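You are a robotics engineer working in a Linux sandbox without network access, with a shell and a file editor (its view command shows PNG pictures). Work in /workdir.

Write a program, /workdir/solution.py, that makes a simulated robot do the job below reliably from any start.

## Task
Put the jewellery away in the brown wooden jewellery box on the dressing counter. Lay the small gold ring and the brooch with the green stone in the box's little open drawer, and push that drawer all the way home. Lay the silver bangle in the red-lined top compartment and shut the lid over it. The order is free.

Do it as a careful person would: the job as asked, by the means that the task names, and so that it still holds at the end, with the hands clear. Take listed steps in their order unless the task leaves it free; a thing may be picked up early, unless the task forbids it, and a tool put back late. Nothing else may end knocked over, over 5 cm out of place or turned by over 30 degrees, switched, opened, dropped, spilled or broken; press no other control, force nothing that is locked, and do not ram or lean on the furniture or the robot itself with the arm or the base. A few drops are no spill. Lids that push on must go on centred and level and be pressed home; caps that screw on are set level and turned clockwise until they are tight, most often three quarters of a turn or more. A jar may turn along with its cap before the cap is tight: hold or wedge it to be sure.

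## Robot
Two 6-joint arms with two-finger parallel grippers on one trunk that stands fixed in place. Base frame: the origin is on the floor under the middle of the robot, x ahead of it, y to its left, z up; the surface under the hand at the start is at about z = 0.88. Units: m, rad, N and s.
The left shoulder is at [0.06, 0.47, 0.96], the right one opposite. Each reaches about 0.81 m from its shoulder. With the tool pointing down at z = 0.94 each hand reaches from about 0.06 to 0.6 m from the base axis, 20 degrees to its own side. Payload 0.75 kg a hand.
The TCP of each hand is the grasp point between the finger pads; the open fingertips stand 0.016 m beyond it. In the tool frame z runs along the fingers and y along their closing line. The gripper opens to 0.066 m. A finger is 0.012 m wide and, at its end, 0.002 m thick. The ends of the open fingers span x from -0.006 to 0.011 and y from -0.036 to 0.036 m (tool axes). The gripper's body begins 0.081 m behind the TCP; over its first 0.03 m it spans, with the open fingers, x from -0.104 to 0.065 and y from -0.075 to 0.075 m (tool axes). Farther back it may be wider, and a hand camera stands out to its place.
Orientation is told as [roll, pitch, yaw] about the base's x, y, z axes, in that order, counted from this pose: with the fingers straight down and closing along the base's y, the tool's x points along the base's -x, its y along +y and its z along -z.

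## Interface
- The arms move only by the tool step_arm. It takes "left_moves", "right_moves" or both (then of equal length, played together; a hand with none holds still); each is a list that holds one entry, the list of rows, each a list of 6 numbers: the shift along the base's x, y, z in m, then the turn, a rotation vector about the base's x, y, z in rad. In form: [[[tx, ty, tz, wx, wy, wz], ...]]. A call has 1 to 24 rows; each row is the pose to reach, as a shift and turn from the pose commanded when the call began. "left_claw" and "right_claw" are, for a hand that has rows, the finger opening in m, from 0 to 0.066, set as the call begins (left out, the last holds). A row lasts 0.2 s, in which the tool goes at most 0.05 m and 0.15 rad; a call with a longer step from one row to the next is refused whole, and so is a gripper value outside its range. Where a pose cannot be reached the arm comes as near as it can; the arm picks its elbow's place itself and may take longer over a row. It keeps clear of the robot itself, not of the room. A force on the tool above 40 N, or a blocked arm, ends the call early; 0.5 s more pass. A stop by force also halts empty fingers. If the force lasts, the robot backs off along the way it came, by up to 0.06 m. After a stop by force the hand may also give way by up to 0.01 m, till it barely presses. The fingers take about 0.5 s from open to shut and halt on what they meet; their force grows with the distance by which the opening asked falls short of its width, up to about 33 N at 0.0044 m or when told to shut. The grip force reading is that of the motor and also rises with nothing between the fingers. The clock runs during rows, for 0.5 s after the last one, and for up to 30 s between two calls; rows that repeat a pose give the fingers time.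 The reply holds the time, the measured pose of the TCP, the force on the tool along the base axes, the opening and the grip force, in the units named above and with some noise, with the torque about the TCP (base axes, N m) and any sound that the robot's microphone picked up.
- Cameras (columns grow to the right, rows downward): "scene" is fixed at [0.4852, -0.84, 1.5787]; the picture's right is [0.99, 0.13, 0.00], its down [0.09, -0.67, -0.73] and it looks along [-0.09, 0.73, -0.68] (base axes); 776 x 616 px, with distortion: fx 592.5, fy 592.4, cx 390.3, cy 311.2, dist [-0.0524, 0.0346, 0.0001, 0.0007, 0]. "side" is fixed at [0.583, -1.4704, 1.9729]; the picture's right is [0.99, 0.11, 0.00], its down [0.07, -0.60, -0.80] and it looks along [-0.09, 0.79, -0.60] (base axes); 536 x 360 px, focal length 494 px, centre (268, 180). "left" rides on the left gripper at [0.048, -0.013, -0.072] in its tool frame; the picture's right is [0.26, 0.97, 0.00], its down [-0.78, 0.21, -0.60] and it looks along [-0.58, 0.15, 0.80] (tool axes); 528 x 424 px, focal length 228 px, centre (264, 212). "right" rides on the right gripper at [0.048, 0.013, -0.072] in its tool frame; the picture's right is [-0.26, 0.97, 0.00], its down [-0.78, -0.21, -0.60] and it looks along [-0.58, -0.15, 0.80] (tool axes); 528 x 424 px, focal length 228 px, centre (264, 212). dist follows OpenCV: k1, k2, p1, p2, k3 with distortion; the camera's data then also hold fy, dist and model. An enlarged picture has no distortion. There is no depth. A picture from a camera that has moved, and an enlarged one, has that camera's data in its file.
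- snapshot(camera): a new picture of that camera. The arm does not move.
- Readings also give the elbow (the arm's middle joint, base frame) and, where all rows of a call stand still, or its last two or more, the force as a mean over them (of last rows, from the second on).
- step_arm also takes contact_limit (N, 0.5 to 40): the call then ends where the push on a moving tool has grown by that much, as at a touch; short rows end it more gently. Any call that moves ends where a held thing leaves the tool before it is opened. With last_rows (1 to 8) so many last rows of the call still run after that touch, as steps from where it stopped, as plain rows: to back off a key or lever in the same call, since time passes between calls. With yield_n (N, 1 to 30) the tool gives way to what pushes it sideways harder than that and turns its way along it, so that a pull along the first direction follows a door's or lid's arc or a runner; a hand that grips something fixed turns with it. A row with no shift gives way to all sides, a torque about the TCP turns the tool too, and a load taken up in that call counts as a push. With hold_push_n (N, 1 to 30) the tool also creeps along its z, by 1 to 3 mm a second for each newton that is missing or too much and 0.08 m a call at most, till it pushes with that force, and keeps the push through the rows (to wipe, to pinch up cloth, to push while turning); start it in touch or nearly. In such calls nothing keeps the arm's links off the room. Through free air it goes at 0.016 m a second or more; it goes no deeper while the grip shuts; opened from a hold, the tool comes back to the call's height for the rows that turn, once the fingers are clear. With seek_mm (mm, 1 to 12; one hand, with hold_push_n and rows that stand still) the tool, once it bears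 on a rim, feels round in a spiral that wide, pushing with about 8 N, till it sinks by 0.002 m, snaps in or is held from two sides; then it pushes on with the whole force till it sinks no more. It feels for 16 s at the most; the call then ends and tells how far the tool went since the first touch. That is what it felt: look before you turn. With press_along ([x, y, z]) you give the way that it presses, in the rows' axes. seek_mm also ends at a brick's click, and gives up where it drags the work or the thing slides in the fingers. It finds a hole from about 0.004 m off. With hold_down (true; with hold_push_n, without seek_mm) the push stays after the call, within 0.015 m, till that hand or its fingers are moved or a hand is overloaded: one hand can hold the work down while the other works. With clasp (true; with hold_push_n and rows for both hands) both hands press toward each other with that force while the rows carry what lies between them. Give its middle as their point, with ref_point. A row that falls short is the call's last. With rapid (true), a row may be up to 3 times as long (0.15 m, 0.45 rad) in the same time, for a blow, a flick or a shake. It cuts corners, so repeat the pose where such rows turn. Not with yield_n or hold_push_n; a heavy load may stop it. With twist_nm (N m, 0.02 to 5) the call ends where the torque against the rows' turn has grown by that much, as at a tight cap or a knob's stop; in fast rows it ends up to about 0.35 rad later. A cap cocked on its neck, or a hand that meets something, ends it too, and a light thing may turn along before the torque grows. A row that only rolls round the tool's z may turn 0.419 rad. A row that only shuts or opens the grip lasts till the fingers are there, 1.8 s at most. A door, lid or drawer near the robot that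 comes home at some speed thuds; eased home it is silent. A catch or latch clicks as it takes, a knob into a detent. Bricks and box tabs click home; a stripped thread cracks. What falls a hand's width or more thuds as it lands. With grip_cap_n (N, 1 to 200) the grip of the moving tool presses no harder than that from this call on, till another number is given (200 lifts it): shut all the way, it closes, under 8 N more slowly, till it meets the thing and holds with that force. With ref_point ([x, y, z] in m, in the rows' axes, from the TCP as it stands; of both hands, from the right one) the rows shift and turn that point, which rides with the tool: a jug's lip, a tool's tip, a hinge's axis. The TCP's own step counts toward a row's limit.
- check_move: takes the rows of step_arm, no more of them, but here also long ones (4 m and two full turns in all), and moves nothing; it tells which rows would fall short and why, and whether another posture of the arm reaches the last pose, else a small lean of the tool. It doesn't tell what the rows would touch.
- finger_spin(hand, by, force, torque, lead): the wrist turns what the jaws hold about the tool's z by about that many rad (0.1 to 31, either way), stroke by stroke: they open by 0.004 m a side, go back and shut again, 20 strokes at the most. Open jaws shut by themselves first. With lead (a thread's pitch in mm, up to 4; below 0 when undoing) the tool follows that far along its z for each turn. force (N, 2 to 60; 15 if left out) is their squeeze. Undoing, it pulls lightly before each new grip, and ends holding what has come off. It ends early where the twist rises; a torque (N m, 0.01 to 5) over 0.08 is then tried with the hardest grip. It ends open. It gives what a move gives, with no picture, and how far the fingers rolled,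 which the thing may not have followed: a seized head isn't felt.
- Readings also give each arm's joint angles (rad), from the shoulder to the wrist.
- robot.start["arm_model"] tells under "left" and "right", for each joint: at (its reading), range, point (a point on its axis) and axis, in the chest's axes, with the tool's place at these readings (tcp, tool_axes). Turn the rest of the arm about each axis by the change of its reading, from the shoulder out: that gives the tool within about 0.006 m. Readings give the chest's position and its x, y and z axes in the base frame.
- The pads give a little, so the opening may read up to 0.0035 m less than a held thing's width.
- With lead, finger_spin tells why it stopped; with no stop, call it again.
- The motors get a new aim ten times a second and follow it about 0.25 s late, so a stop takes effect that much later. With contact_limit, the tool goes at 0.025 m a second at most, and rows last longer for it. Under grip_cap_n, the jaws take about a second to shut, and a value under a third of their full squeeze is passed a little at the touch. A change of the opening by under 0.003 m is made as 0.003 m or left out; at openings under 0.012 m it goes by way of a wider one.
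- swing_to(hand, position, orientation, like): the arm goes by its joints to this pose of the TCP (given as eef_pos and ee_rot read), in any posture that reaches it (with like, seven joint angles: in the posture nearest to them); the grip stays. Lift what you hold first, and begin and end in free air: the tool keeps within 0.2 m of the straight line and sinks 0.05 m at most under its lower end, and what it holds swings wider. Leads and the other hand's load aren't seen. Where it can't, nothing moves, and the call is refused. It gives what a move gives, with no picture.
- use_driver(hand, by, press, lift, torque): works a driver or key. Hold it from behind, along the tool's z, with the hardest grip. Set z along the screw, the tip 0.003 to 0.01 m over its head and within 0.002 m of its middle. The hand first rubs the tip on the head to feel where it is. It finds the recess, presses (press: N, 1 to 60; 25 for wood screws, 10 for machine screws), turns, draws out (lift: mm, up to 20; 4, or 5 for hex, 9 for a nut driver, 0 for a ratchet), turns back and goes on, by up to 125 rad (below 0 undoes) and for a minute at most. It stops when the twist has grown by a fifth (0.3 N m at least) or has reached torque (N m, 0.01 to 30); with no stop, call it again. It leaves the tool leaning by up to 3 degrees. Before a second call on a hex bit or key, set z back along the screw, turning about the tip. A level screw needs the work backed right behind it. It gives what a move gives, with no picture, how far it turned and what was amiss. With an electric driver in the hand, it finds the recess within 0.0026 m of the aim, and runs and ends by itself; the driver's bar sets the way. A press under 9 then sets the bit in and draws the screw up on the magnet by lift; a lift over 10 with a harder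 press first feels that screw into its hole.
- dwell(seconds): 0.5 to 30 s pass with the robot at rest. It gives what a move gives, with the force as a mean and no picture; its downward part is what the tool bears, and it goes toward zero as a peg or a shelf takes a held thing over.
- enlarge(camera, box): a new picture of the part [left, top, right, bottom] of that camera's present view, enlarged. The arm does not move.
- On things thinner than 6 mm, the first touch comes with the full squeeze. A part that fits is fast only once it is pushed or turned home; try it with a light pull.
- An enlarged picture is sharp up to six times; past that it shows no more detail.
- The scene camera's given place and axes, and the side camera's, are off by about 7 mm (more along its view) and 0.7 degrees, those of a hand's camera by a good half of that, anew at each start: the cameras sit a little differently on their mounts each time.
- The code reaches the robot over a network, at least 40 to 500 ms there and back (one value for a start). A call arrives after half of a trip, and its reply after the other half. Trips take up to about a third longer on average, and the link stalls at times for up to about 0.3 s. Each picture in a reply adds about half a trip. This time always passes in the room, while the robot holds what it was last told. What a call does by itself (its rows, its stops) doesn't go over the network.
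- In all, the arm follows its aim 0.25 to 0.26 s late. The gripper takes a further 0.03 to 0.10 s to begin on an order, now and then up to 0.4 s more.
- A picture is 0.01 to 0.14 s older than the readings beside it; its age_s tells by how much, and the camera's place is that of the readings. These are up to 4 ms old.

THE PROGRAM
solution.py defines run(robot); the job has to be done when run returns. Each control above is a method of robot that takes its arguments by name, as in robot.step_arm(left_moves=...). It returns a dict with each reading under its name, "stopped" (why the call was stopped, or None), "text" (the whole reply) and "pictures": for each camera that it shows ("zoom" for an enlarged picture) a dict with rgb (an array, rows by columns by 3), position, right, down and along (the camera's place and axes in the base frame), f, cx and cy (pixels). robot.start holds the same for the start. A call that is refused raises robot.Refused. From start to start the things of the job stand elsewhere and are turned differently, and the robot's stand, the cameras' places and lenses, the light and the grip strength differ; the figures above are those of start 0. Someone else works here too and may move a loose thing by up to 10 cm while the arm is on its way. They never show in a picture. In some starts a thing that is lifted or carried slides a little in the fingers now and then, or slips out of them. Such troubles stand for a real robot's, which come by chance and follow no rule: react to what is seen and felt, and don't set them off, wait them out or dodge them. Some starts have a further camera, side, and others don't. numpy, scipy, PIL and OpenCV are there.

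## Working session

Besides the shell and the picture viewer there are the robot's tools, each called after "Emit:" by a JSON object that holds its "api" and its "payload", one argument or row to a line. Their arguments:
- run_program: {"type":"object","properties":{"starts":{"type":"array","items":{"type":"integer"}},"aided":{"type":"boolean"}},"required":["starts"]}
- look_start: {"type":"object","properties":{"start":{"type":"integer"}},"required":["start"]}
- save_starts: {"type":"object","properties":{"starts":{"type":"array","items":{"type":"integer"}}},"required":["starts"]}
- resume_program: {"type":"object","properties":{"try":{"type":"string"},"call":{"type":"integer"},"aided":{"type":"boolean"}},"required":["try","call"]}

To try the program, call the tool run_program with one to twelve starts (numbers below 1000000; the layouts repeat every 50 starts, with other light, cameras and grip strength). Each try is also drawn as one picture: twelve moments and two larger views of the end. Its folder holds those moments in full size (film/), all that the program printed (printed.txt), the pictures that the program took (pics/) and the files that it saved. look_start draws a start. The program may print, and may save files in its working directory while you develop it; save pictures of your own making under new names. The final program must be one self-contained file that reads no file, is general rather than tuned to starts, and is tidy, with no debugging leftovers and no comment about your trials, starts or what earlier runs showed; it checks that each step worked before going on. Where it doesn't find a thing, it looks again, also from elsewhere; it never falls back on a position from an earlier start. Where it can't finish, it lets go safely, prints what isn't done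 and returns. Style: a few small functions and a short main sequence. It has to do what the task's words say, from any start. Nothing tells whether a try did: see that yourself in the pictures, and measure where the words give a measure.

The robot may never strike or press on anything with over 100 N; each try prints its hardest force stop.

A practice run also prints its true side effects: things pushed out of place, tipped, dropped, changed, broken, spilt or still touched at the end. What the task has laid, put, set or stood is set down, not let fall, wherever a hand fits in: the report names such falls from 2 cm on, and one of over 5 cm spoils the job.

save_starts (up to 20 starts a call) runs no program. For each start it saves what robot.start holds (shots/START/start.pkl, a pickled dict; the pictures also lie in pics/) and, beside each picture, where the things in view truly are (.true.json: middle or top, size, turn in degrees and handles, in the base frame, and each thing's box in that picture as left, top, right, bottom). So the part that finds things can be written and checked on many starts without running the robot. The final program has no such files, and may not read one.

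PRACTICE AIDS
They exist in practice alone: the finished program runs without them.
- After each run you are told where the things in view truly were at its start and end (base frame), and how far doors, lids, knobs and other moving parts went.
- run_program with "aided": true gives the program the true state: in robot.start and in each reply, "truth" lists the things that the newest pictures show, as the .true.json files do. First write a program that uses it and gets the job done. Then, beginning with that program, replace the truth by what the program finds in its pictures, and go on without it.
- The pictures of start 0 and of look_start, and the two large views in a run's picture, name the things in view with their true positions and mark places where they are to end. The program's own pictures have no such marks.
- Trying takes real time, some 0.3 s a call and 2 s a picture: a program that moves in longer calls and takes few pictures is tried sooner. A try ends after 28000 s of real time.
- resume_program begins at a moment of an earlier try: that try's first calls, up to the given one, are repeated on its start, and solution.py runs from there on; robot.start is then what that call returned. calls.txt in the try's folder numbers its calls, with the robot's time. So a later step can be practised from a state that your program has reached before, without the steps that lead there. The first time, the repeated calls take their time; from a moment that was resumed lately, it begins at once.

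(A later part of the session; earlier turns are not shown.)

Emit:
{"api": "run_program", "payload": {
  "starts": [26,28,29,33,36,38,39,2,4,21,31,32],
  "aided": true
}}

```text
start 26: the program ran to its end; ended at 321 s after 172 calls; force stops 0; side effects: none; picture: runs/021_start26/film.png
truly, at the start (base frame, m): ring middle [0.525, -0.345, 0.887], turned 180.0 degrees; jewel box drawer top [0.26, -0.058, 0.891], turned -80.0 degrees; brooch middle [0.502, -0.307, 0.887], turned -160.0 degrees; jewellery box drawer middle [0.259, -0.058, 0.895], slid to 0.06 (shut 0.0, open 0.06); bangle middle [0.51, -0.41, 0.888], turned -180.0 degrees; jewel box top [0.323, -0.047, 0.919], turned -80.0 degrees; jewellery box lid middle [0.37, -0.039, 1.0], turned to 85.0 degrees (shut 0.0, open 85.0); heated roller middle [0.52, 0.51, 0.91], turned -180.0 degrees; trinket dish middle [0.51, -0.365, 0.887], turned -90.0 degrees; jewellery box middle [0.323, -0.047, 0.914], turned -80.0 degrees; gel brush middle [0.472, -0.13, 0.888], turned -178.0 degrees; heated roller set switch middle [0.574, 0.501, 0.9], slid to -0.0 (shut 0.0, open 0.012); heated roller middle [0.623, 0.465, 0.95], turned 180.0 degrees; heated roller middle [0.623, 0.517, 0.95], turned 180.0 degrees; heated roller middle [0.623, 0.413, 0.95], turned 180.0 degrees; nail gel pot middle [0.54, -0.185, 0.891], turned 180.0 degrees
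truly, at the end (base frame, m): ring middle [0.304, -0.032, 0.894], turned -148.0 degrees; jewel box drawer top [0.319, -0.048, 0.891], turned -80.0 degrees; brooch middle [0.304, -0.079, 0.894], turned 158.0 degrees; jewellery box drawer middle [0.318, -0.048, 0.895], slid to 0.0007 (shut 0.0, open 0.06); bangle middle [0.33, -0.073, 0.923], turned -136.0 degrees; jewel box top [0.323, -0.047, 0.919], turned -80.0 degrees; jewellery box lid middle [0.32, -0.047, 0.953], turned to -0.0 degrees (shut 0.0, open 85.0); toothpaste pump pump middle [0.515, -0.777, 1.027], slid to -0.0 (shut 0.0, open 0.012); rinse bowl middle [0.518, -0.595, 0.91], turned -180.0 degrees; heated roller middle [0.52, 0.51, 0.91], turned -180.0 degrees; toothpaste pump middle [0.52, -0.78, 0.943], turned -120.0 degrees
truly, parts that move: jewellery box drawer slides from 0 (shut) to 60 (open) mm: 60 at the start, 0.7 to 60 on the way, 0.7 at the end; jewellery box lid turns from 0 (shut) to 85 (open) degrees: 85 at the start, -0 to 85 on the way, -0 at the end; heated roller set switch slides from 0 (shut) to 12 (open) mm: -0 at the start, -0 to -0 on the way, -0 at the end; heated roller set lid turns from 0 (shut) to 95 (open) degrees: -0 at the start, -0 to -0 on the way, -0 at the end; straightener arm turns from 0 (shut) to 8 (open) degrees: -0 at the start, -0 to -0 on the way, -0 at the end; toothpaste pump pump slides from 0 (shut) to 12 (open) mm: -0 at the start, -0 to -0 on the way, -0 at the end; wax warmer dial turns from 0 (shut) to 120 (open) degrees: 0 at the start, 0 to 0 on the way, 0 at the end; nail lamp button slides from 0 (shut) to 3 (open) mm: -0 at the start, -0 to -0 on the way, -0 at the end
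The jewellery is put away.

start 28: the program ran to its end; ended at 440 s after 270 calls; force stops 0; side effects: none; picture: runs/021_start28/film.png
truly, at the start (base frame, m): ring middle [0.525, -0.245, 0.887], turned 180.0 degrees; jewel box drawer top [0.346, 0.245, 0.891], turned 107.0 degrees; brooch middle [0.502, -0.207, 0.887], turned -160.0 degrees; jewellery box drawer middle [0.347, 0.245, 0.895], slid to 0.06 (shut 0.0, open 0.06); bangle middle [0.51, -0.31, 0.888], turned -180.0 degrees; jewel box top [0.285, 0.227, 0.919], turned 107.0 degrees; jewellery box lid middle [0.239, 0.213, 1.0], turned to 85.0 degrees (shut 0.0, open 85.0); jewellery box middle [0.285, 0.227, 0.914], turned 107.0 degrees; wax pot middle [0.515, 0.18, 0.908], turned -90.0 degrees; toothpaste pump pump middle [0.515, -0.677, 1.027], slid to -0.0 (shut 0.0, open 0.012); rinse bowl middle [0.518, -0.495, 0.91], turned -180.0 degrees; wax warmer dial middle [0.572, 0.18, 0.91], turned to 0.0 degrees (shut 0.0, open 120.0); toothpaste pump middle [0.52, -0.68, 0.943], turned -120.0 degrees; face cloth middle [0.514, 0.37, 0.886], its own corners [[0.561, 0.471, 0.883], [0.56, 0.47, 0.889], [0.552, 0.273, 0.889], [0.558, 0.272, 0.883]], 54% lying open; night guard middle [0.532, -0.605, 0.885], turned -100.0 degrees; wax warmer lid middle [0.662, 0.18, 1.004], turned to -0.0 degrees (shut 0.0, open 105.0)
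truly, at the end (base frame, m): ring middle [0.29, 0.25, 0.894], turned -108.0 degrees; jewel box drawer top [0.287, 0.229, 0.891], turned 108.0 degrees; brooch middle [0.301, 0.203, 0.894], turned -109.0 degrees; jewellery box drawer middle [0.287, 0.229, 0.895], slid to 0.0 (shut 0.0, open 0.06); bangle middle [0.289, 0.201, 0.923], turned -130.0 degrees; jewel box top [0.283, 0.228, 0.919], turned 108.0 degrees; jewellery box lid middle [0.286, 0.228, 0.953], turned to -0.0 degrees (shut 0.0, open 85.0); toothpaste pump pump middle [0.515, -0.677, 1.027], slid to -0.0 (shut 0.0, open 0.012); heated roller middle [0.52, 0.61, 0.91], turned -180.0 degrees; toothpaste pump middle [0.52, -0.68, 0.943], turned -120.0 degrees; rinse bowl middle [0.518, -0.495, 0.91], turned -180.0 degrees; jewellery box middle [0.283, 0.228, 0.914], turned 108.0 degrees; night guard middle [0.532, -0.605, 0.885], turned -100.0 degrees
truly, parts that move: jewellery box drawer slides from 0 (shut) to 60 (open) mm: 60 at the start, -0 to 60 on the way, 0 at the end; jewellery box lid turns from 0 (shut) to 85 (open) degrees: 85 at the start, -0 to 85 on the way, -0 at the end; toothpaste pump pump slides from 0 (shut) to 12 (open) mm: -0 at the start, -0 to -0 on the way, -0 at the end; wax warmer dial turns from 0 (shut) to 120 (open) degrees: 0 at the start, 0 to 0 on the way, 0 at the end; wax warmer lid turns from 0 (shut) to 105 (open) degrees: -0 at the start, -0 to -0 on the way, -0 at the end; nail lamp button slides from 0 (shut) to 3 (open) mm: -0 at the start, -0 to -0 on the way, -0 at the end; ultrasonic start button slides from 0 (shut) to 3 (open) mm: -0 at the start, -0 to -0 on the way, -0 at the end; ultrasonic cleaner lid turns from 0 (shut) to 105 (open) degrees: -0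 at the start, -0 to -0 on the way, -0 at the end
The jewellery is put away.

start 29: the program ran to its end; ended at 461 s after 266 calls; force stops 0; side effects: none; picture: runs/021_start29/film.png
truly, at the start (base frame, m): ring middle [0.525, -0.145, 0.887], turned 180.0 degrees; jewel box drawer top [0.274, 0.176, 0.891], turned -128.0 degrees; brooch middle [0.502, -0.107, 0.887], turned -160.0 degrees; jewellery box drawer middle [0.273, 0.176, 0.895], slid to 0.06 (shut 0.0, open 0.06); bangle middle [0.51, -0.21, 0.888], turned -180.0 degrees; jewel box top [0.324, 0.136, 0.919], turned -128.0 degrees; jewellery box lid middle [0.362, 0.106, 1.0], turned to 85.0 degrees (shut 0.0, open 85.0); jewellery box middle [0.324, 0.136, 0.914], turned -128.0 degrees; toothpaste pump pump middle [0.515, -0.577, 1.027], slid to -0.0 (shut 0.0, open 0.012); toothpaste pump middle [0.52, -0.58, 0.943], turned -120.0 degrees; rinse bowl middle [0.518, -0.395, 0.91], turned -180.0 degrees; wax pot middle [0.515, 0.28, 0.908], turned -90.0 degrees; gel brush middle [0.472, 0.07, 0.888], turned -178.0 degrees; nail tip card middle [0.518, 0.11, 0.885], turned -90.0 degrees; night guard middle [0.532, -0.505, 0.885], turned -100.0 degrees; wax warmer dial middle [0.572, 0.28, 0.91], turned to 0.0 degrees (shut 0.0, open 120.0)
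truly, at the end (base frame, m): ring middle [0.316, 0.155, 0.894], turned -171.0 degrees; jewel box drawer top [0.321, 0.138, 0.891], turned -128.0 degrees; brooch middle [0.291, 0.116, 0.894], turned -149.0 degrees; jewellery box drawer middle [0.32, 0.139, 0.895], slid to 0.0 (shut 0.0, open 0.06); bangle middle [0.31, 0.116, 0.923], turned -159.0 degrees; jewel box top [0.324, 0.136, 0.919], turned -128.0 degrees; jewellery box lid middle [0.322, 0.138, 0.953], turned to -0.0 degrees (shut 0.0, open 85.0); toothpaste pump pump middle [0.515, -0.577, 1.027], slid to -0.0 (shut 0.0, open 0.012); toothpaste pump middle [0.52, -0.58, 0.943], turned -120.0 degrees; face cloth middle [0.514, 0.47, 0.886], its own corners [[0.561, 0.571, 0.883], [0.56, 0.57, 0.889], [0.552, 0.373, 0.889], [0.558, 0.372, 0.883]], 54% lying open; night guard middle [0.532, -0.505, 0.885], turned -100.0 degrees
truly, parts that move: jewellery box drawer slides from 0 (shut) to 60 (open) mm: 60 at the start, -0 to 60 on the way, 0 at the end; jewellery box lid turns from 0 (shut) to 85 (open) degrees: 85 at the start, -0 to 85 on the way, -0 at the end; toothpaste pump pump slides from 0 (shut) to 12 (open) mm: -0 at the start, -0 to -0 on the way, -0 at the end; wax warmer dial turns from 0 (shut) to 120 (open) degrees: 0 at the start, 0 to 0 on the way, 0 at the end; wax warmer lid turns from 0 (shut) to 105 (open) degrees: -0 at the start, -0 to -0 on the way, -0 at the end; nail lamp button slides from 0 (shut) to 3 (open) mm: -0 at the start, -0 to -0 on the way, -0 at the end; ultrasonic start button slides from 0 (shut) to 3 (open) mm: -0 at the start, -0 to -0 on the way, -0 at the end; ultrasonic cleaner lid turns from 0 (shut) to 105 (open) degrees: -0 at the start, -0 to -0 on the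 way, -0 at the end
The jewellery is put away.

start 33: the program ran to its end; ended at 322 s after 174 calls; force stops 0; side effects: none; picture: runs/021_start33/film.png
truly, at the start (base frame, m): ring middle [0.525, -0.345, 0.887], turned 180.0 degrees; jewel box drawer top [0.264, 0.03, 0.892], turned -27.0 degrees; brooch middle [0.502, -0.307, 0.887], turned -160.0 degrees; jewellery box drawer middle [0.263, 0.03, 0.895], slid to 0.06 (shut 0.0, open 0.06); bangle middle [0.51, -0.41, 0.888], turned 180.0 degrees; jewel box top [0.293, 0.087, 0.919], turned -27.0 degrees; jewellery box lid middle [0.315, 0.129, 1.0], turned to 85.0 degrees (shut 0.0, open 85.0); jewellery box middle [0.293, 0.087, 0.914], turned -27.0 degrees; wax pot middle [0.515, 0.08, 0.908], turned -90.0 degrees; gel brush middle [0.472, -0.13, 0.888], turned -178.0 degrees; wax warmer dial middle [0.572, 0.08, 0.91], turned to 0.0 degrees (shut 0.0, open 120.0); nail gel pot middle [0.54, -0.185, 0.891], turned 180.0 degrees; nail tip card middle [0.518, -0.09, 0.885], turned -90.0 degrees; face cloth middle [0.515, 0.27, 0.886], its own corners [[0.562, 0.371, 0.883], [0.56, 0.369, 0.889], [0.553, 0.173, 0.889], [0.558, 0.172, 0.883]], 54% lying open; trinket dish middle [0.51, -0.365, 0.887], turned -90.0 degrees; wax warmer lid middle [0.662, 0.08, 1.004], turned to -0.0 degrees (shut 0.0, open 105.0)
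truly, at the end (base frame, m): ring middle [0.266, 0.082, 0.894], turned -144.0 degrees; jewel box drawer top [0.292, 0.085, 0.891], turned -28.0 degrees; brooch middle [0.309, 0.058, 0.894], turned -145.0 degrees; jewellery box drawer middle [0.292, 0.084, 0.895], slid to 0.0 (shut 0.0, open 0.06); bangle middle [0.32, 0.078, 0.923], turned -121.0 degrees; jewel box top [0.294, 0.088, 0.919], turned -28.0 degrees; jewellery box lid middle [0.292, 0.086, 0.953], turned to -0.0 degrees (shut 0.0, open 85.0); rinse bowl middle [0.518, -0.595, 0.91], turned 180.0 degrees; heated roller middle [0.52, 0.51, 0.91], turned 180.0 degrees; toothpaste pump middle [0.52, -0.78, 0.943], turned -120.0 degrees
truly, parts that move: jewellery box drawer slides from 0 (shut) to 60 (open) mm: 60 at the start, -0 to 60 on the way, 0 at the end; jewellery box lid turns from 0 (shut) to 85 (open) degrees: 85 at the start, -0 to 85 on the way, -0 at the end; wax warmer dial turns from 0 (shut) to 120 (open) degrees: 0 at the start, 0 to 0 on the way, 0 at the end; wax warmer lid turns from 0 (shut) to 105 (open) degrees: -0 at the start, -0 to -0 on the way, -0 at the end; facial steamer switch slides from 0 (shut) to 12 (open) mm: 0 at the start, 0 to 0 on the way, 0 at the end; ultrasonic start button slides from 0 (shut) to 3 (open) mm: -0 at the start, -0 to -0 on the way, -0 at the end; ultrasonic cleaner lid turns from 0 (shut) to 105 (open) degrees: -0 at the start, -0 to -0 on the way, -0 at the end; nail lamp button slides from 0 (shut) to 3 (open) mm: -0 at the start, -0 to -0 on the way, -0 at the end
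The jewellery is put away.

start 36: the program ran to its end; ended at 628 s after 311 calls; force stops 0; side effects: none; picture: runs/021_start36/film.png
truly, at the start (base frame, m): ring middle [0.525, -0.345, 0.887], turned 180.0 degrees; jewel box drawer top [0.364, 0.135, 0.891], turned 112.0 degrees; brooch middle [0.502, -0.307, 0.887], turned -160.0 degrees; jewellery box drawer middle [0.365, 0.135, 0.895], slid to 0.06 (shut 0.0, open 0.06); bangle middle [0.51, -0.41, 0.888], turned 180.0 degrees; jewel box top [0.305, 0.111, 0.919], turned 112.0 degrees; jewellery box lid middle [0.261, 0.093, 1.0], turned to 85.0 degrees (shut 0.0, open 85.0); jewellery box middle [0.305, 0.111, 0.914], turned 112.0 degrees; gel brush middle [0.472, -0.13, 0.888], turned -178.0 degrees; wax pot middle [0.515, 0.08, 0.908], turned -90.0 degrees; nail tip card middle [0.518, -0.09, 0.885], turned -90.0 degrees; nail gel pot middle [0.54, -0.185, 0.891], turned 180.0 degrees; wax warmer dial middle [0.572, 0.08, 0.91], turned to 0.0 degrees (shut 0.0, open 120.0); face cloth middle [0.515, 0.27, 0.886], its own corners [[0.562, 0.371, 0.883], [0.56, 0.369, 0.889], [0.553, 0.173, 0.889], [0.558, 0.172, 0.883]], 54% lying open; nail lamp button middle [0.64, -0.17, 0.969], slid to -0.0 (shut 0.0, open 0.003); facial steamer switch middle [0.576, 0.266, 0.915], slid to 0.0 (shut 0.0, open 0.012)
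truly, at the end (base frame, m): ring middle [0.314, 0.126, 0.894], turned 126.0 degrees; jewel box drawer top [0.309, 0.113, 0.891], turned 112.0 degrees; brooch middle [0.33, 0.083, 0.894], turned 128.0 degrees; jewellery box drawer middle [0.309, 0.113, 0.895], slid to 0.0 (shut 0.0, open 0.06); bangle middle [0.303, 0.111, 0.923], turned 118.0 degrees; jewel box top [0.305, 0.111, 0.919], turned 112.0 degrees; jewellery box lid middle [0.308, 0.112, 0.953], turned to -0.0 degrees (shut 0.0, open 85.0); rinse bowl middle [0.518, -0.595, 0.91], turned 180.0 degrees; heated roller middle [0.52, 0.51, 0.91], turned 180.0 degrees; toothpaste pump middle [0.52, -0.78, 0.943], turned -120.0 degrees
truly, parts that move: jewellery box drawer slides from 0 (shut) to 60 (open) mm: 60 at the start, -0 to 60 on the way, 0 at the end; jewellery box lid turns from 0 (shut) to 85 (open) degrees: 85 at the start, -0 to 85 on the way, -0 at the end; wax warmer dial turns from 0 (shut) to 120 (open) degrees: 0 at the start, 0 to 0 on the way, 0 at the end; nail lamp button slides from 0 (shut) to 3 (open) mm: -0 at the start, -0 to -0 on the way, -0 at the end; facial steamer switch slides from 0 (shut) to 12 (open) mm: 0 at the start, 0 to 0 on the way, 0 at the end; wax warmer lid turns from 0 (shut) to 105 (open) degrees: -0 at the start, -0 to -0 on the way, -0 at the end; ultrasonic cleaner lid turns from 0 (shut) to 105 (open) degrees: -0 at the start, -0 to -0 on the way, -0 at the end; ultrasonic start button slides from 0 (shut) to 3 (open) mm: -0 at the start, -0 to -0 on the way, -0 at the end
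The jewellery is put away.

start 38: the program ran to its end; ended at 515 s after 282 calls; force stops 0; side effects: none; picture: runs/021_start38/film.png
truly, at the start (base frame, m): ring middle [0.575, -0.395, 0.887], turned 180.0 degrees; jewel box drawer top [0.34, 0.071, 0.891], turned -169.0 degrees; brooch middle [0.552, -0.357, 0.887], turned -160.0 degrees; jewellery box drawer middle [0.34, 0.071, 0.895], slid to 0.06 (shut 0.0, open 0.06); bangle middle [0.56, -0.46, 0.888], turned 180.0 degrees; jewel box top [0.352, 0.008, 0.919], turned -169.0 degrees; jewellery box lid middle [0.361, -0.039, 1.0], turned to 85.0 degrees (shut 0.0, open 85.0); jewellery box middle [0.352, 0.008, 0.914], turned -169.0 degrees; gel brush middle [0.522, -0.18, 0.888], turned -178.0 degrees; heated roller middle [0.57, 0.46, 0.91], turned 180.0 degrees; nail tip card middle [0.568, -0.14, 0.885], turned -90.0 degrees; nail gel pot middle [0.59, -0.235, 0.891], turned 180.0 degrees; straightener arm middle [0.635, 0.59, 0.926], turned to -0.0 degrees (shut 0.0, open 8.0); heated roller middle [0.673, 0.467, 0.95], turned 180.0 degrees; heated roller middle [0.673, 0.415, 0.95], turned 180.0 degrees; wax pot middle [0.565, 0.03, 0.908], turned -90.0 degrees
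truly, at the end (base frame, m): ring middle [0.341, 0.021, 0.894], turned -163.0 degrees; brooch middle [0.383, 0.032, 0.894], turned -127.0 degrees; jewellery box drawer middle [0.351, 0.012, 0.895], slid to 0.0 (shut 0.0, open 0.06); bangle middle [0.332, 0.002, 0.923], turned -92.0 degrees; jewel box top [0.352, 0.008, 0.919], turned -169.0 degrees; jewellery box lid middle [0.351, 0.011, 0.953], turned to -0.0 degrees (shut 0.0, open 85.0)
truly, parts that move: jewellery box drawer slides from 0 (shut) to 60 (open) mm: 60 at the start, -0 to 60 on the way, 0 at the end; jewellery box lid turns from 0 (shut) to 85 (open) degrees: 85 at the start, -0 to 85 on the way, -0 at the end; straightener arm turns from 0 (shut) to 8 (open) degrees: -0 at the start, -0 to -0 on the way, -0 at the end; heated roller set lid turns from 0 (shut) to 95 (open) degrees: -0 at the start, -0 to -0 on the way, -0 at the end; wax warmer dial turns from 0 (shut) to 120 (open) degrees: 0 at the start, 0 to 0 on the way, 0 at the end; wax warmer lid turns from 0 (shut) to 105 (open) degrees: -0 at the start, -0 to -0 on the way, -0 at the end; facial steamer switch slides from 0 (shut) to 12 (open) mm: 0 at the start, 0 to 0 on the way, 0 at the end; ultrasonic cleaner lid turns from 0 (shut) to 105 (open) degrees: -0 at the start, -0 to -0 on the way, -0 at the end
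The jewellery is put away.

start 39: the program ran to its end; ended at 387 s after 173 calls; force stops 0; side effects: brooch was let fall 4 cm into its place; picture: runs/021_start39/film.png
truly, at the start (base frame, m): ring middle [0.525, -0.345, 0.887], turned 180.0 degrees; jewel box drawer top [0.325, 0.027, 0.891], turned 29.0 degrees; brooch middle [0.502, -0.307, 0.887], turned -160.0 degrees; jewellery box drawer middle [0.325, 0.026, 0.895], slid to 0.06 (shut 0.0, open 0.06); bangle middle [0.51, -0.41, 0.888], turned 180.0 degrees; jewel box top [0.294, 0.083, 0.919], turned 29.0 degrees; jewellery box lid middle [0.271, 0.125, 1.0], turned to 85.0 degrees (shut 0.0, open 85.0); gel brush middle [0.472, -0.13, 0.888], turned -178.0 degrees; heated roller middle [0.52, 0.51, 0.91], turned 180.0 degrees; nail gel pot middle [0.54, -0.185, 0.891], turned 180.0 degrees; nail tip card middle [0.518, -0.09, 0.885], turned -90.0 degrees; jewellery box middle [0.294, 0.083, 0.914], turned 29.0 degrees; heated roller set switch middle [0.574, 0.501, 0.9], slid to -0.0 (shut 0.0, open 0.012); nail lamp button middle [0.64, -0.17, 0.969], slid to -0.0 (shut 0.0, open 0.003); heated roller middle [0.623, 0.465, 0.95], turned 180.0 degrees; trinket dish middle [0.51, -0.365, 0.887], turned -90.0 degrees
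truly, at the end (base frame, m): ring middle [0.528, -0.344, 0.887], turned 178.0 degrees; jewel box drawer top [0.325, 0.027, 0.891], turned 29.0 degrees; brooch middle [0.343, -0.036, 0.894], turned -64.0 degrees; jewellery box drawer middle [0.325, 0.027, 0.895], slid to 0.0596 (shut 0.0, open 0.06); bangle middle [0.293, 0.084, 0.923], turned -109.0 degrees; jewel box top [0.294, 0.083, 0.919], turned 29.0 degrees; jewellery box lid middle [0.295, 0.08, 0.953], turned to -0.0 degrees (shut 0.0, open 85.0); rinse bowl middle [0.518, -0.595, 0.91], turned 180.0 degrees; heated roller middle [0.52, 0.51, 0.91], turned 180.0 degrees
truly, parts that move: jewellery box drawer slides from 0 (shut) to 60 (open) mm: 60 at the start, 59.6 to 60 on the way, 59.6 at the end; jewellery box lid turns from 0 (shut) to 85 (open) degrees: 85 at the start, -0 to 85 on the way, -0 at the end; heated roller set switch slides from 0 (shut) to 12 (open) mm: -0 at the start, -0 to -0 on the way, -0 at the end; nail lamp button slides from 0 (shut) to 3 (open) mm: -0 at the start, -0 to -0 on the way, -0 at the end; heated roller set lid turns from 0 (shut) to 95 (open) degrees: -0 at the start, -0 to -0 on the way, -0 at the end; straightener arm turns from 0 (shut) to 8 (open) degrees: -0 at the start, -0 to -0 on the way, -0 at the end; wax warmer dial turns from 0 (shut) to 120 (open) degrees: 0 at the start, 0 to 0 on the way, 0 at the end; wax warmer lid turns from 0 (shut) to 105 (open) degrees: -0 at the start, -0 to -0 on the way, -0 at the end
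Trouble: the right arm was stopped: stopped in row 18 (right hand): the held thing left the tool; the commanded pose is now the measured one.
Trouble: the brooch is not where it was.
Trouble: the brooch is not where it was.
Trouble: the brooch is not where it was.
Trouble: the brooch is not where it was.
Trouble: the brooch is not where it was.
Trouble: the brooch is not where it was.
Trouble: the brooch is not where it was.
Not done: lay the brooch in the drawer; lay the ring in the drawer; shut the drawer.

start 2: the program ran to its end; ended at 495 s after 299 calls; force stops 1, the hardest at 40 N; side effects: none; picture: runs/021_start2/film.png
truly, at the start (base frame, m): ring middle [0.575, -0.295, 0.887], turned 180.0 degrees; jewel box drawer top [0.346, 0.214, 0.891], turned -64.0 degrees; brooch middle [0.552, -0.257, 0.887], turned -160.0 degrees; jewellery box drawer middle [0.345, 0.214, 0.895], slid to 0.06 (shut 0.0, open 0.06); bangle middle [0.56, -0.36, 0.888], turned -180.0 degrees; jewel box top [0.403, 0.242, 0.919], turned -64.0 degrees; jewellery box lid middle [0.446, 0.263, 1.0], turned to 85.0 degrees (shut 0.0, open 85.0); jewellery box middle [0.403, 0.242, 0.914], turned -64.0 degrees; gel brush middle [0.522, -0.08, 0.888], turned -178.0 degrees; wax pot middle [0.565, 0.13, 0.908], turned -90.0 degrees; face cloth middle [0.564, 0.32, 0.886], its own corners [[0.611, 0.421, 0.883], [0.61, 0.42, 0.889], [0.602, 0.223, 0.889], [0.608, 0.222, 0.883]], 54% lying open; nail tip card middle [0.568, -0.04, 0.885], turned -90.0 degrees; nail gel pot middle [0.59, -0.135, 0.891], turned 180.0 degrees; wax warmer dial middle [0.622, 0.13, 0.91], turned to 0.0 degrees (shut 0.0, open 120.0); facial steamer switch middle [0.626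, 0.316, 0.915], slid to 0.0 (shut 0.0, open 0.012)
truly, at the end (base frame, m): ring middle [0.406, 0.21, 0.894], turned -129.0 degrees; jewel box drawer top [0.404, 0.243, 0.891], turned -65.0 degrees; brooch middle [0.381, 0.266, 0.894], turned -78.0 degrees; jewellery box drawer middle [0.404, 0.243, 0.895], slid to 0.0 (shut 0.0, open 0.06); bangle middle [0.422, 0.221, 0.923], turned -128.0 degrees; jewel box top [0.408, 0.245, 0.919], turned -65.0 degrees; jewellery box lid middle [0.405, 0.244, 0.953], turned to -0.0 degrees (shut 0.0, open 85.0); toothpaste pump pump middle [0.565, -0.727, 1.027], slid to -0.0 (shut 0.0, open 0.012)
truly, parts that move: jewellery box drawer slides from 0 (shut) to 60 (open) mm: 60 at the start, -0 to 60 on the way, 0 at the end; jewellery box lid turns from 0 (shut) to 85 (open) degrees: 85 at the start, -0 to 85 on the way, -0 at the end; wax warmer dial turns from 0 (shut) to 120 (open) degrees: 0 at the start, 0 to 0 on the way, 0 at the end; facial steamer switch slides from 0 (shut) to 12 (open) mm: 0 at the start, 0 to 0 on the way, 0 at the end; toothpaste pump pump slides from 0 (shut) to 12 (open) mm: -0 at the start, -0 to -0 on the way, -0 at the end; wax warmer lid turns from 0 (shut) to 105 (open) degrees: -0 at the start, -0 to -0 on the way, -0 at the end; ultrasonic start button slides from 0 (shut) to 3 (open) mm: -0 at the start, -0 to -0 on the way, -0 at the end; ultrasonic cleaner lid turns from 0 (shut) to 105 (open) degrees: -0 at the start, -0 to -0 on the way, -0 at the end
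Trouble: the right arm was stopped: stopped in row 1 (right hand): the force on the tool passed its limit at 40 N (the readings are from after the stop); the commanded pose is now the measured one.
The jewellery is put away.

start 4: the program ran to its end; ended at 517 s after 274 calls; force stops 0; side effects: none; picture: runs/021_start4/film.png
truly, at the start (base frame, m): ring middle [0.575, -0.195, 0.887], turned 180.0 degrees; jewel box drawer top [0.319, 0.207, 0.891], turned -170.0 degrees; brooch middle [0.552, -0.157, 0.887], turned -160.0 degrees; jewellery box drawer middle [0.319, 0.207, 0.895], slid to 0.06 (shut 0.0, open 0.06); bangle middle [0.56, -0.26, 0.888], turned 180.0 degrees; jewel box top [0.33, 0.144, 0.919], turned -170.0 degrees; jewellery box lid middle [0.339, 0.097, 1.0], turned to 85.0 degrees (shut 0.0, open 85.0); jewellery box middle [0.33, 0.144, 0.914], turned -170.0 degrees; wax pot middle [0.565, 0.23, 0.908], turned -90.0 degrees; gel brush middle [0.522, 0.02, 0.888], turned -178.0 degrees; trinket dish middle [0.56, -0.215, 0.887], turned -90.0 degrees; nail tip card middle [0.568, 0.06, 0.885], turned -90.0 degrees; wax warmer dial middle [0.622, 0.23, 0.91], turned to 0.0 degrees (shut 0.0, open 120.0); nail gel pot middle [0.59, -0.035, 0.891], turned 180.0 degrees; face cloth middle [0.565, 0.42, 0.886], its own corners [[0.612, 0.521, 0.883], [0.61, 0.519, 0.889], [0.603, 0.323, 0.889], [0.608, 0.322, 0.883]], 54% lying open; wax warmer lid middle [0.712, 0.23, 1.004], turned to -0.0 degrees (shut 0.0, open 105.0)
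truly, at the end (base frame, m): ring middle [0.317, 0.157, 0.894], turned -120.0 degrees; jewel box drawer top [0.329, 0.148, 0.891], turned -170.0 degrees; brooch middle [0.361, 0.165, 0.894], turned -113.0 degrees; jewellery box drawer middle [0.329, 0.149, 0.895], slid to 0.0 (shut 0.0, open 0.06); bangle middle [0.349, 0.155, 0.923], turned 106.0 degrees; jewel box top [0.33, 0.144, 0.919], turned -170.0 degrees; jewellery box lid middle [0.33, 0.147, 0.953], turned to -0.0 degrees (shut 0.0, open 85.0); toothpaste pump pump middle [0.565, -0.627, 1.027], slid to -0.0 (shut 0.0, open 0.012)
truly, parts that move: jewellery box drawer slides from 0 (shut) to 60 (open) mm: 60 at the start, -0 to 60 on the way, 0 at the end; jewellery box lid turns from 0 (shut) to 85 (open) degrees: 85 at the start, -0 to 85 on the way, -0 at the end; wax warmer dial turns from 0 (shut) to 120 (open) degrees: 0 at the start, 0 to 0 on the way, 0 at the end; wax warmer lid turns from 0 (shut) to 105 (open) degrees: -0 at the start, -0 to -0 on the way, -0 at the end; toothpaste pump pump slides from 0 (shut) to 12 (open) mm: -0 at the start, -0 to -0 on the way, -0 at the end; ultrasonic cleaner lid turns from 0 (shut) to 105 (open) degrees: -0 at the start, -0 to -0 on the way, -0 at the end; nail lamp button slides from 0 (shut) to 3 (open) mm: -0 at the start, -0 to -0 on the way, -0 at the end; water flosser dial turns from 0 (shut) to 120 (open) degrees: 0 at the start, 0 to 0 on the way, 0 at the end
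The jewellery is put away.

start 21: the program ran to its end; ended at 485 s after 279 calls; force stops 0; side effects: none; picture: runs/021_start21/film.png
truly, at the start (base frame, m): ring middle [0.525, -0.395, 0.887], turned 180.0 degrees; jewel box drawer top [0.26, 0.129, 0.891], turned -160.0 degrees; brooch middle [0.502, -0.357, 0.887], turned -160.0 degrees; jewellery box drawer middle [0.259, 0.129, 0.895], slid to 0.06 (shut 0.0, open 0.06); bangle middle [0.51, -0.46, 0.888], turned 180.0 degrees; jewel box top [0.282, 0.069, 0.919], turned -160.0 degrees; jewellery box lid middle [0.299, 0.024, 1.0], turned to 85.0 degrees (shut 0.0, open 85.0); jewellery box middle [0.282, 0.069, 0.914], turned -160.0 degrees; gel brush middle [0.472, -0.18, 0.888], turned -178.0 degrees; nail tip card middle [0.518, -0.14, 0.885], turned -90.0 degrees; wax pot middle [0.515, 0.03, 0.908], turned -90.0 degrees; nail gel pot middle [0.54, -0.235, 0.891], turned 180.0 degrees; face cloth middle [0.515, 0.22, 0.886], its own corners [[0.562, 0.321, 0.883], [0.56, 0.319, 0.889], [0.553, 0.123, 0.889], [0.558, 0.122, 0.883]], 54% lying open; nail lamp button middle [0.64, -0.22, 0.969], slid to -0.0 (shut 0.0, open 0.003); wax warmer dial middle [0.572, 0.03, 0.91], turned to 0.0 degrees (shut 0.0, open 120.0); facial steamer switch middle [0.576, 0.216, 0.915], slid to 0.0 (shut 0.0, open 0.012)
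truly, at the end (base frame, m): ring middle [0.256, 0.081, 0.894], turned -122.0 degrees; brooch middle [0.303, 0.09, 0.894], turned -142.0 degrees; jewellery box drawer middle [0.281, 0.073, 0.895], slid to 0.0 (shut 0.0, open 0.06); bangle middle [0.284, 0.067, 0.923], turned -136.0 degrees; jewel box top [0.282, 0.069, 0.919], turned -160.0 degrees; jewellery box lid middle [0.281, 0.072, 0.953], turned to -0.0 degrees (shut 0.0, open 85.0); rinse bowl middle [0.518, -0.645, 0.91], turned 180.0 degrees; heated roller middle [0.52, 0.46, 0.91], turned 180.0 degrees; toothpaste pump pump middle [0.515, -0.827, 1.027], slid to -0.0 (shut 0.0, open 0.012)
truly, parts that move: jewellery box drawer slides from 0 (shut) to 60 (open) mm: 60 at the start, -0 to 60 on the way, 0 at the end; jewellery box lid turns from 0 (shut) to 85 (open) degrees: 85 at the start, -0 to 85 on the way, -0 at the end; nail lamp button slides from 0 (shut) to 3 (open) mm: -0 at the start, -0 to -0 on the way, -0 at the end; wax warmer dial turns from 0 (shut) to 120 (open) degrees: 0 at the start, 0 to 0 on the way, 0 at the end; facial steamer switch slides from 0 (shut) to 12 (open) mm: 0 at the start, 0 to 0 on the way, 0 at the end; wax warmer lid turns from 0 (shut) to 105 (open) degrees: -0 at the start, -0 to -0 on the way, -0 at the end; toothpaste pump pump slides from 0 (shut) to 12 (open) mm: -0 at the start, -0 to -0 on the way, -0 at the end; ultrasonic cleaner lid turns from 0 (shut) to 105 (open) degrees: -0 at the start, -0 to -0 on the way, -0 at the end
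Trouble: the brooch is not where it was.
The jewellery is put away.

start 31: the program ran to its end; ended at 589 s after 276 calls; force stops 0; side effects: none; picture: runs/021_start31/film.png
truly, at the start (base frame, m): ring middle [0.525, -0.145, 0.887], turned 180.0 degrees; jewel box drawer top [0.4, 0.145, 0.891], turned 78.0 degrees; brooch middle [0.502, -0.107, 0.887], turned -160.0 degrees; jewellery box drawer middle [0.4, 0.145, 0.895], slid to 0.06 (shut 0.0, open 0.06); bangle middle [0.51, -0.21, 0.888], turned 180.0 degrees; jewel box top [0.337, 0.158, 0.919], turned 78.0 degrees; jewellery box lid middle [0.29, 0.168, 1.0], turned to 85.0 degrees (shut 0.0, open 85.0); jewellery box middle [0.337, 0.158, 0.914], turned 78.0 degrees; gel brush middle [0.472, 0.07, 0.888], turned -178.0 degrees; trinket dish middle [0.51, -0.165, 0.887], turned -90.0 degrees; nail tip card middle [0.518, 0.11, 0.885], turned -90.0 degrees; wax pot middle [0.515, 0.28, 0.908], turned -90.0 degrees; nail gel pot middle [0.54, 0.015, 0.891], turned 180.0 degrees; ultrasonic start button middle [0.583, -0.185, 0.918], slid to -0.0 (shut 0.0, open 0.003); wax warmer dial middle [0.572, 0.28, 0.91], turned to 0.0 degrees (shut 0.0, open 120.0); ultrasonic cleaner lid middle [0.655, -0.165, 0.993], turned to -0.0 degrees (shut 0.0, open 105.0)
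truly, at the end (base frame, m): ring middle [0.316, 0.129, 0.894], turned -171.0 degrees; jewel box drawer top [0.338, 0.159, 0.891], turned 79.0 degrees; brooch middle [0.353, 0.184, 0.894], turned -173.0 degrees; jewellery box drawer middle [0.339, 0.159, 0.895], slid to 0.0 (shut 0.0, open 0.06); bangle middle [0.327, 0.134, 0.923], turned -170.0 degrees; jewel box top [0.334, 0.159, 0.919], turned 79.0 degrees; jewellery box lid middle [0.337, 0.159, 0.953], turned to -0.0 degrees (shut 0.0, open 85.0); toothpaste pump pump middle [0.515, -0.577, 1.027], slid to -0.0 (shut 0.0, open 0.012); toothpaste pump middle [0.52, -0.58, 0.943], turned -120.0 degrees; heated roller middle [0.52, 0.71, 0.91], turned 180.0 degrees; face cloth middle [0.515, 0.47, 0.886], its own corners [[0.562, 0.571, 0.883], [0.56, 0.569, 0.889], [0.553, 0.373, 0.889], [0.558, 0.372, 0.883]], 54% lying open
truly, parts that move: jewellery box drawer slides from 0 (shut) to 60 (open) mm: 60 at the start, -0 to 60 on the way, 0 at the end; jewellery box lid turns from 0 (shut) to 85 (open) degrees: 85 at the start, -0 to 85 on the way, -0 at the end; ultrasonic start button slides from 0 (shut) to 3 (open) mm: -0 at the start, -0 to -0 on the way, -0 at the end; wax warmer dial turns from 0 (shut) to 120 (open) degrees: 0 at the start, 0 to 0 on the way, 0 at the end; ultrasonic cleaner lid turns from 0 (shut) to 105 (open) degrees: -0 at the start, -0 to -0 on the way, -0 at the end; toothpaste pump pump slides from 0 (shut) to 12 (open) mm: -0 at the start, -0 to -0 on the way, -0 at the end; nail lamp button slides from 0 (shut) to 3 (open) mm: -0 at the start, -0 to -0 on the way, -0 at the end; water flosser dial turns from 0 (shut) to 120 (open) degrees: 0 at the start, 0 to 0 on the way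, 0 at the end
The jewellery is put away.

start 32: the program ran to its end; ended at 520 s after 269 calls; force stops 0; side effects: none; picture: runs/021_start32/film.png
truly, at the start (base frame, m): ring middle [0.525, -0.145, 0.887], turned 180.0 degrees; jewel box drawer top [0.412, 0.17, 0.891], turned 57.0 degrees; brooch middle [0.502, -0.107, 0.887], turned -160.0 degrees; jewellery box drawer middle [0.412, 0.17, 0.895], slid to 0.06 (shut 0.0, open 0.06); bangle middle [0.51, -0.21, 0.888], turned -180.0 degrees; jewel box top [0.358, 0.205, 0.919], turned 57.0 degrees; jewellery box lid middle [0.318, 0.231, 1.0], turned to 85.0 degrees (shut 0.0, open 85.0); jewellery box middle [0.358, 0.205, 0.914], turned 57.0 degrees; wax pot middle [0.515, 0.28, 0.908], turned -90.0 degrees; gel brush middle [0.472, 0.07, 0.888], turned -178.0 degrees; trinket dish middle [0.51, -0.165, 0.887], turned -90.0 degrees; nail tip card middle [0.518, 0.11, 0.885], turned -90.0 degrees; nail gel pot middle [0.54, 0.015, 0.891], turned 180.0 degrees; wax warmer dial middle [0.572, 0.28, 0.91], turned to 0.0 degrees (shut 0.0, open 120.0); ultrasonic start button middle [0.584, -0.185, 0.918], slid to -0.0 (shut 0.0, open 0.003); ultrasonic cleaner lid middle [0.656, -0.165, 0.993], turned to -0.0 degrees (shut 0.0, open 105.0)
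truly, at the end (base frame, m): ring middle [0.38, 0.22, 0.894], turned -126.0 degrees; jewel box drawer top [0.357, 0.21, 0.891], turned 60.0 degrees; brooch middle [0.352, 0.18, 0.894], turned -109.0 degrees; jewellery box drawer middle [0.357, 0.209, 0.895], slid to 0.0 (shut 0.0, open 0.06); bangle middle [0.363, 0.236, 0.923], turned -48.0 degrees; jewel box top [0.353, 0.212, 0.919], turned 60.0 degrees; jewellery box lid middle [0.356, 0.21, 0.953], turned to -0.0 degrees (shut 0.0, open 85.0); toothpaste pump middle [0.52, -0.58, 0.943], turned -120.0 degrees; heated roller middle [0.52, 0.71, 0.91], turned -180.0 degrees; night guard middle [0.532, -0.505, 0.885], turned -100.0 degrees; face cloth middle [0.514, 0.47, 0.886], its own corners [[0.561, 0.571, 0.883], [0.56, 0.57, 0.889], [0.552, 0.373, 0.889], [0.558, 0.372, 0.883]], 54% lying open; rinse bowl middle [0.518, -0.395, 0.91], turned -180.0 degrees
truly, parts that move: jewellery box drawer slides from 0 (shut) to 60 (open) mm: 60 at the start, -0 to 60 on the way, 0 at the end; jewellery box lid turns from 0 (shut) to 85 (open) degrees: 85 at the start, -0 to 85 on the way, -0 at the end; wax warmer dial turns from 0 (shut) to 120 (open) degrees: 0 at the start, 0 to 0 on the way, 0 at the end; ultrasonic start button slides from 0 (shut) to 3 (open) mm: -0 at the start, -0 to -0 on the way, -0 at the end; ultrasonic cleaner lid turns from 0 (shut) to 105 (open) degrees: -0 at the start, -0 to -0 on the way, -0 at the end; wax warmer lid turns from 0 (shut) to 105 (open) degrees: -0 at the start, -0 to -0 on the way, -0 at the end; toothpaste pump pump slides from 0 (shut) to 12 (open) mm: -0 at the start, -0 to -0 on the way, -0 at the end; nail lamp button slides from 0 (shut) to 3 (open) mm: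 -0 at the start, -0 to -0 on the way, -0 at the end
The jewellery is put away.
```

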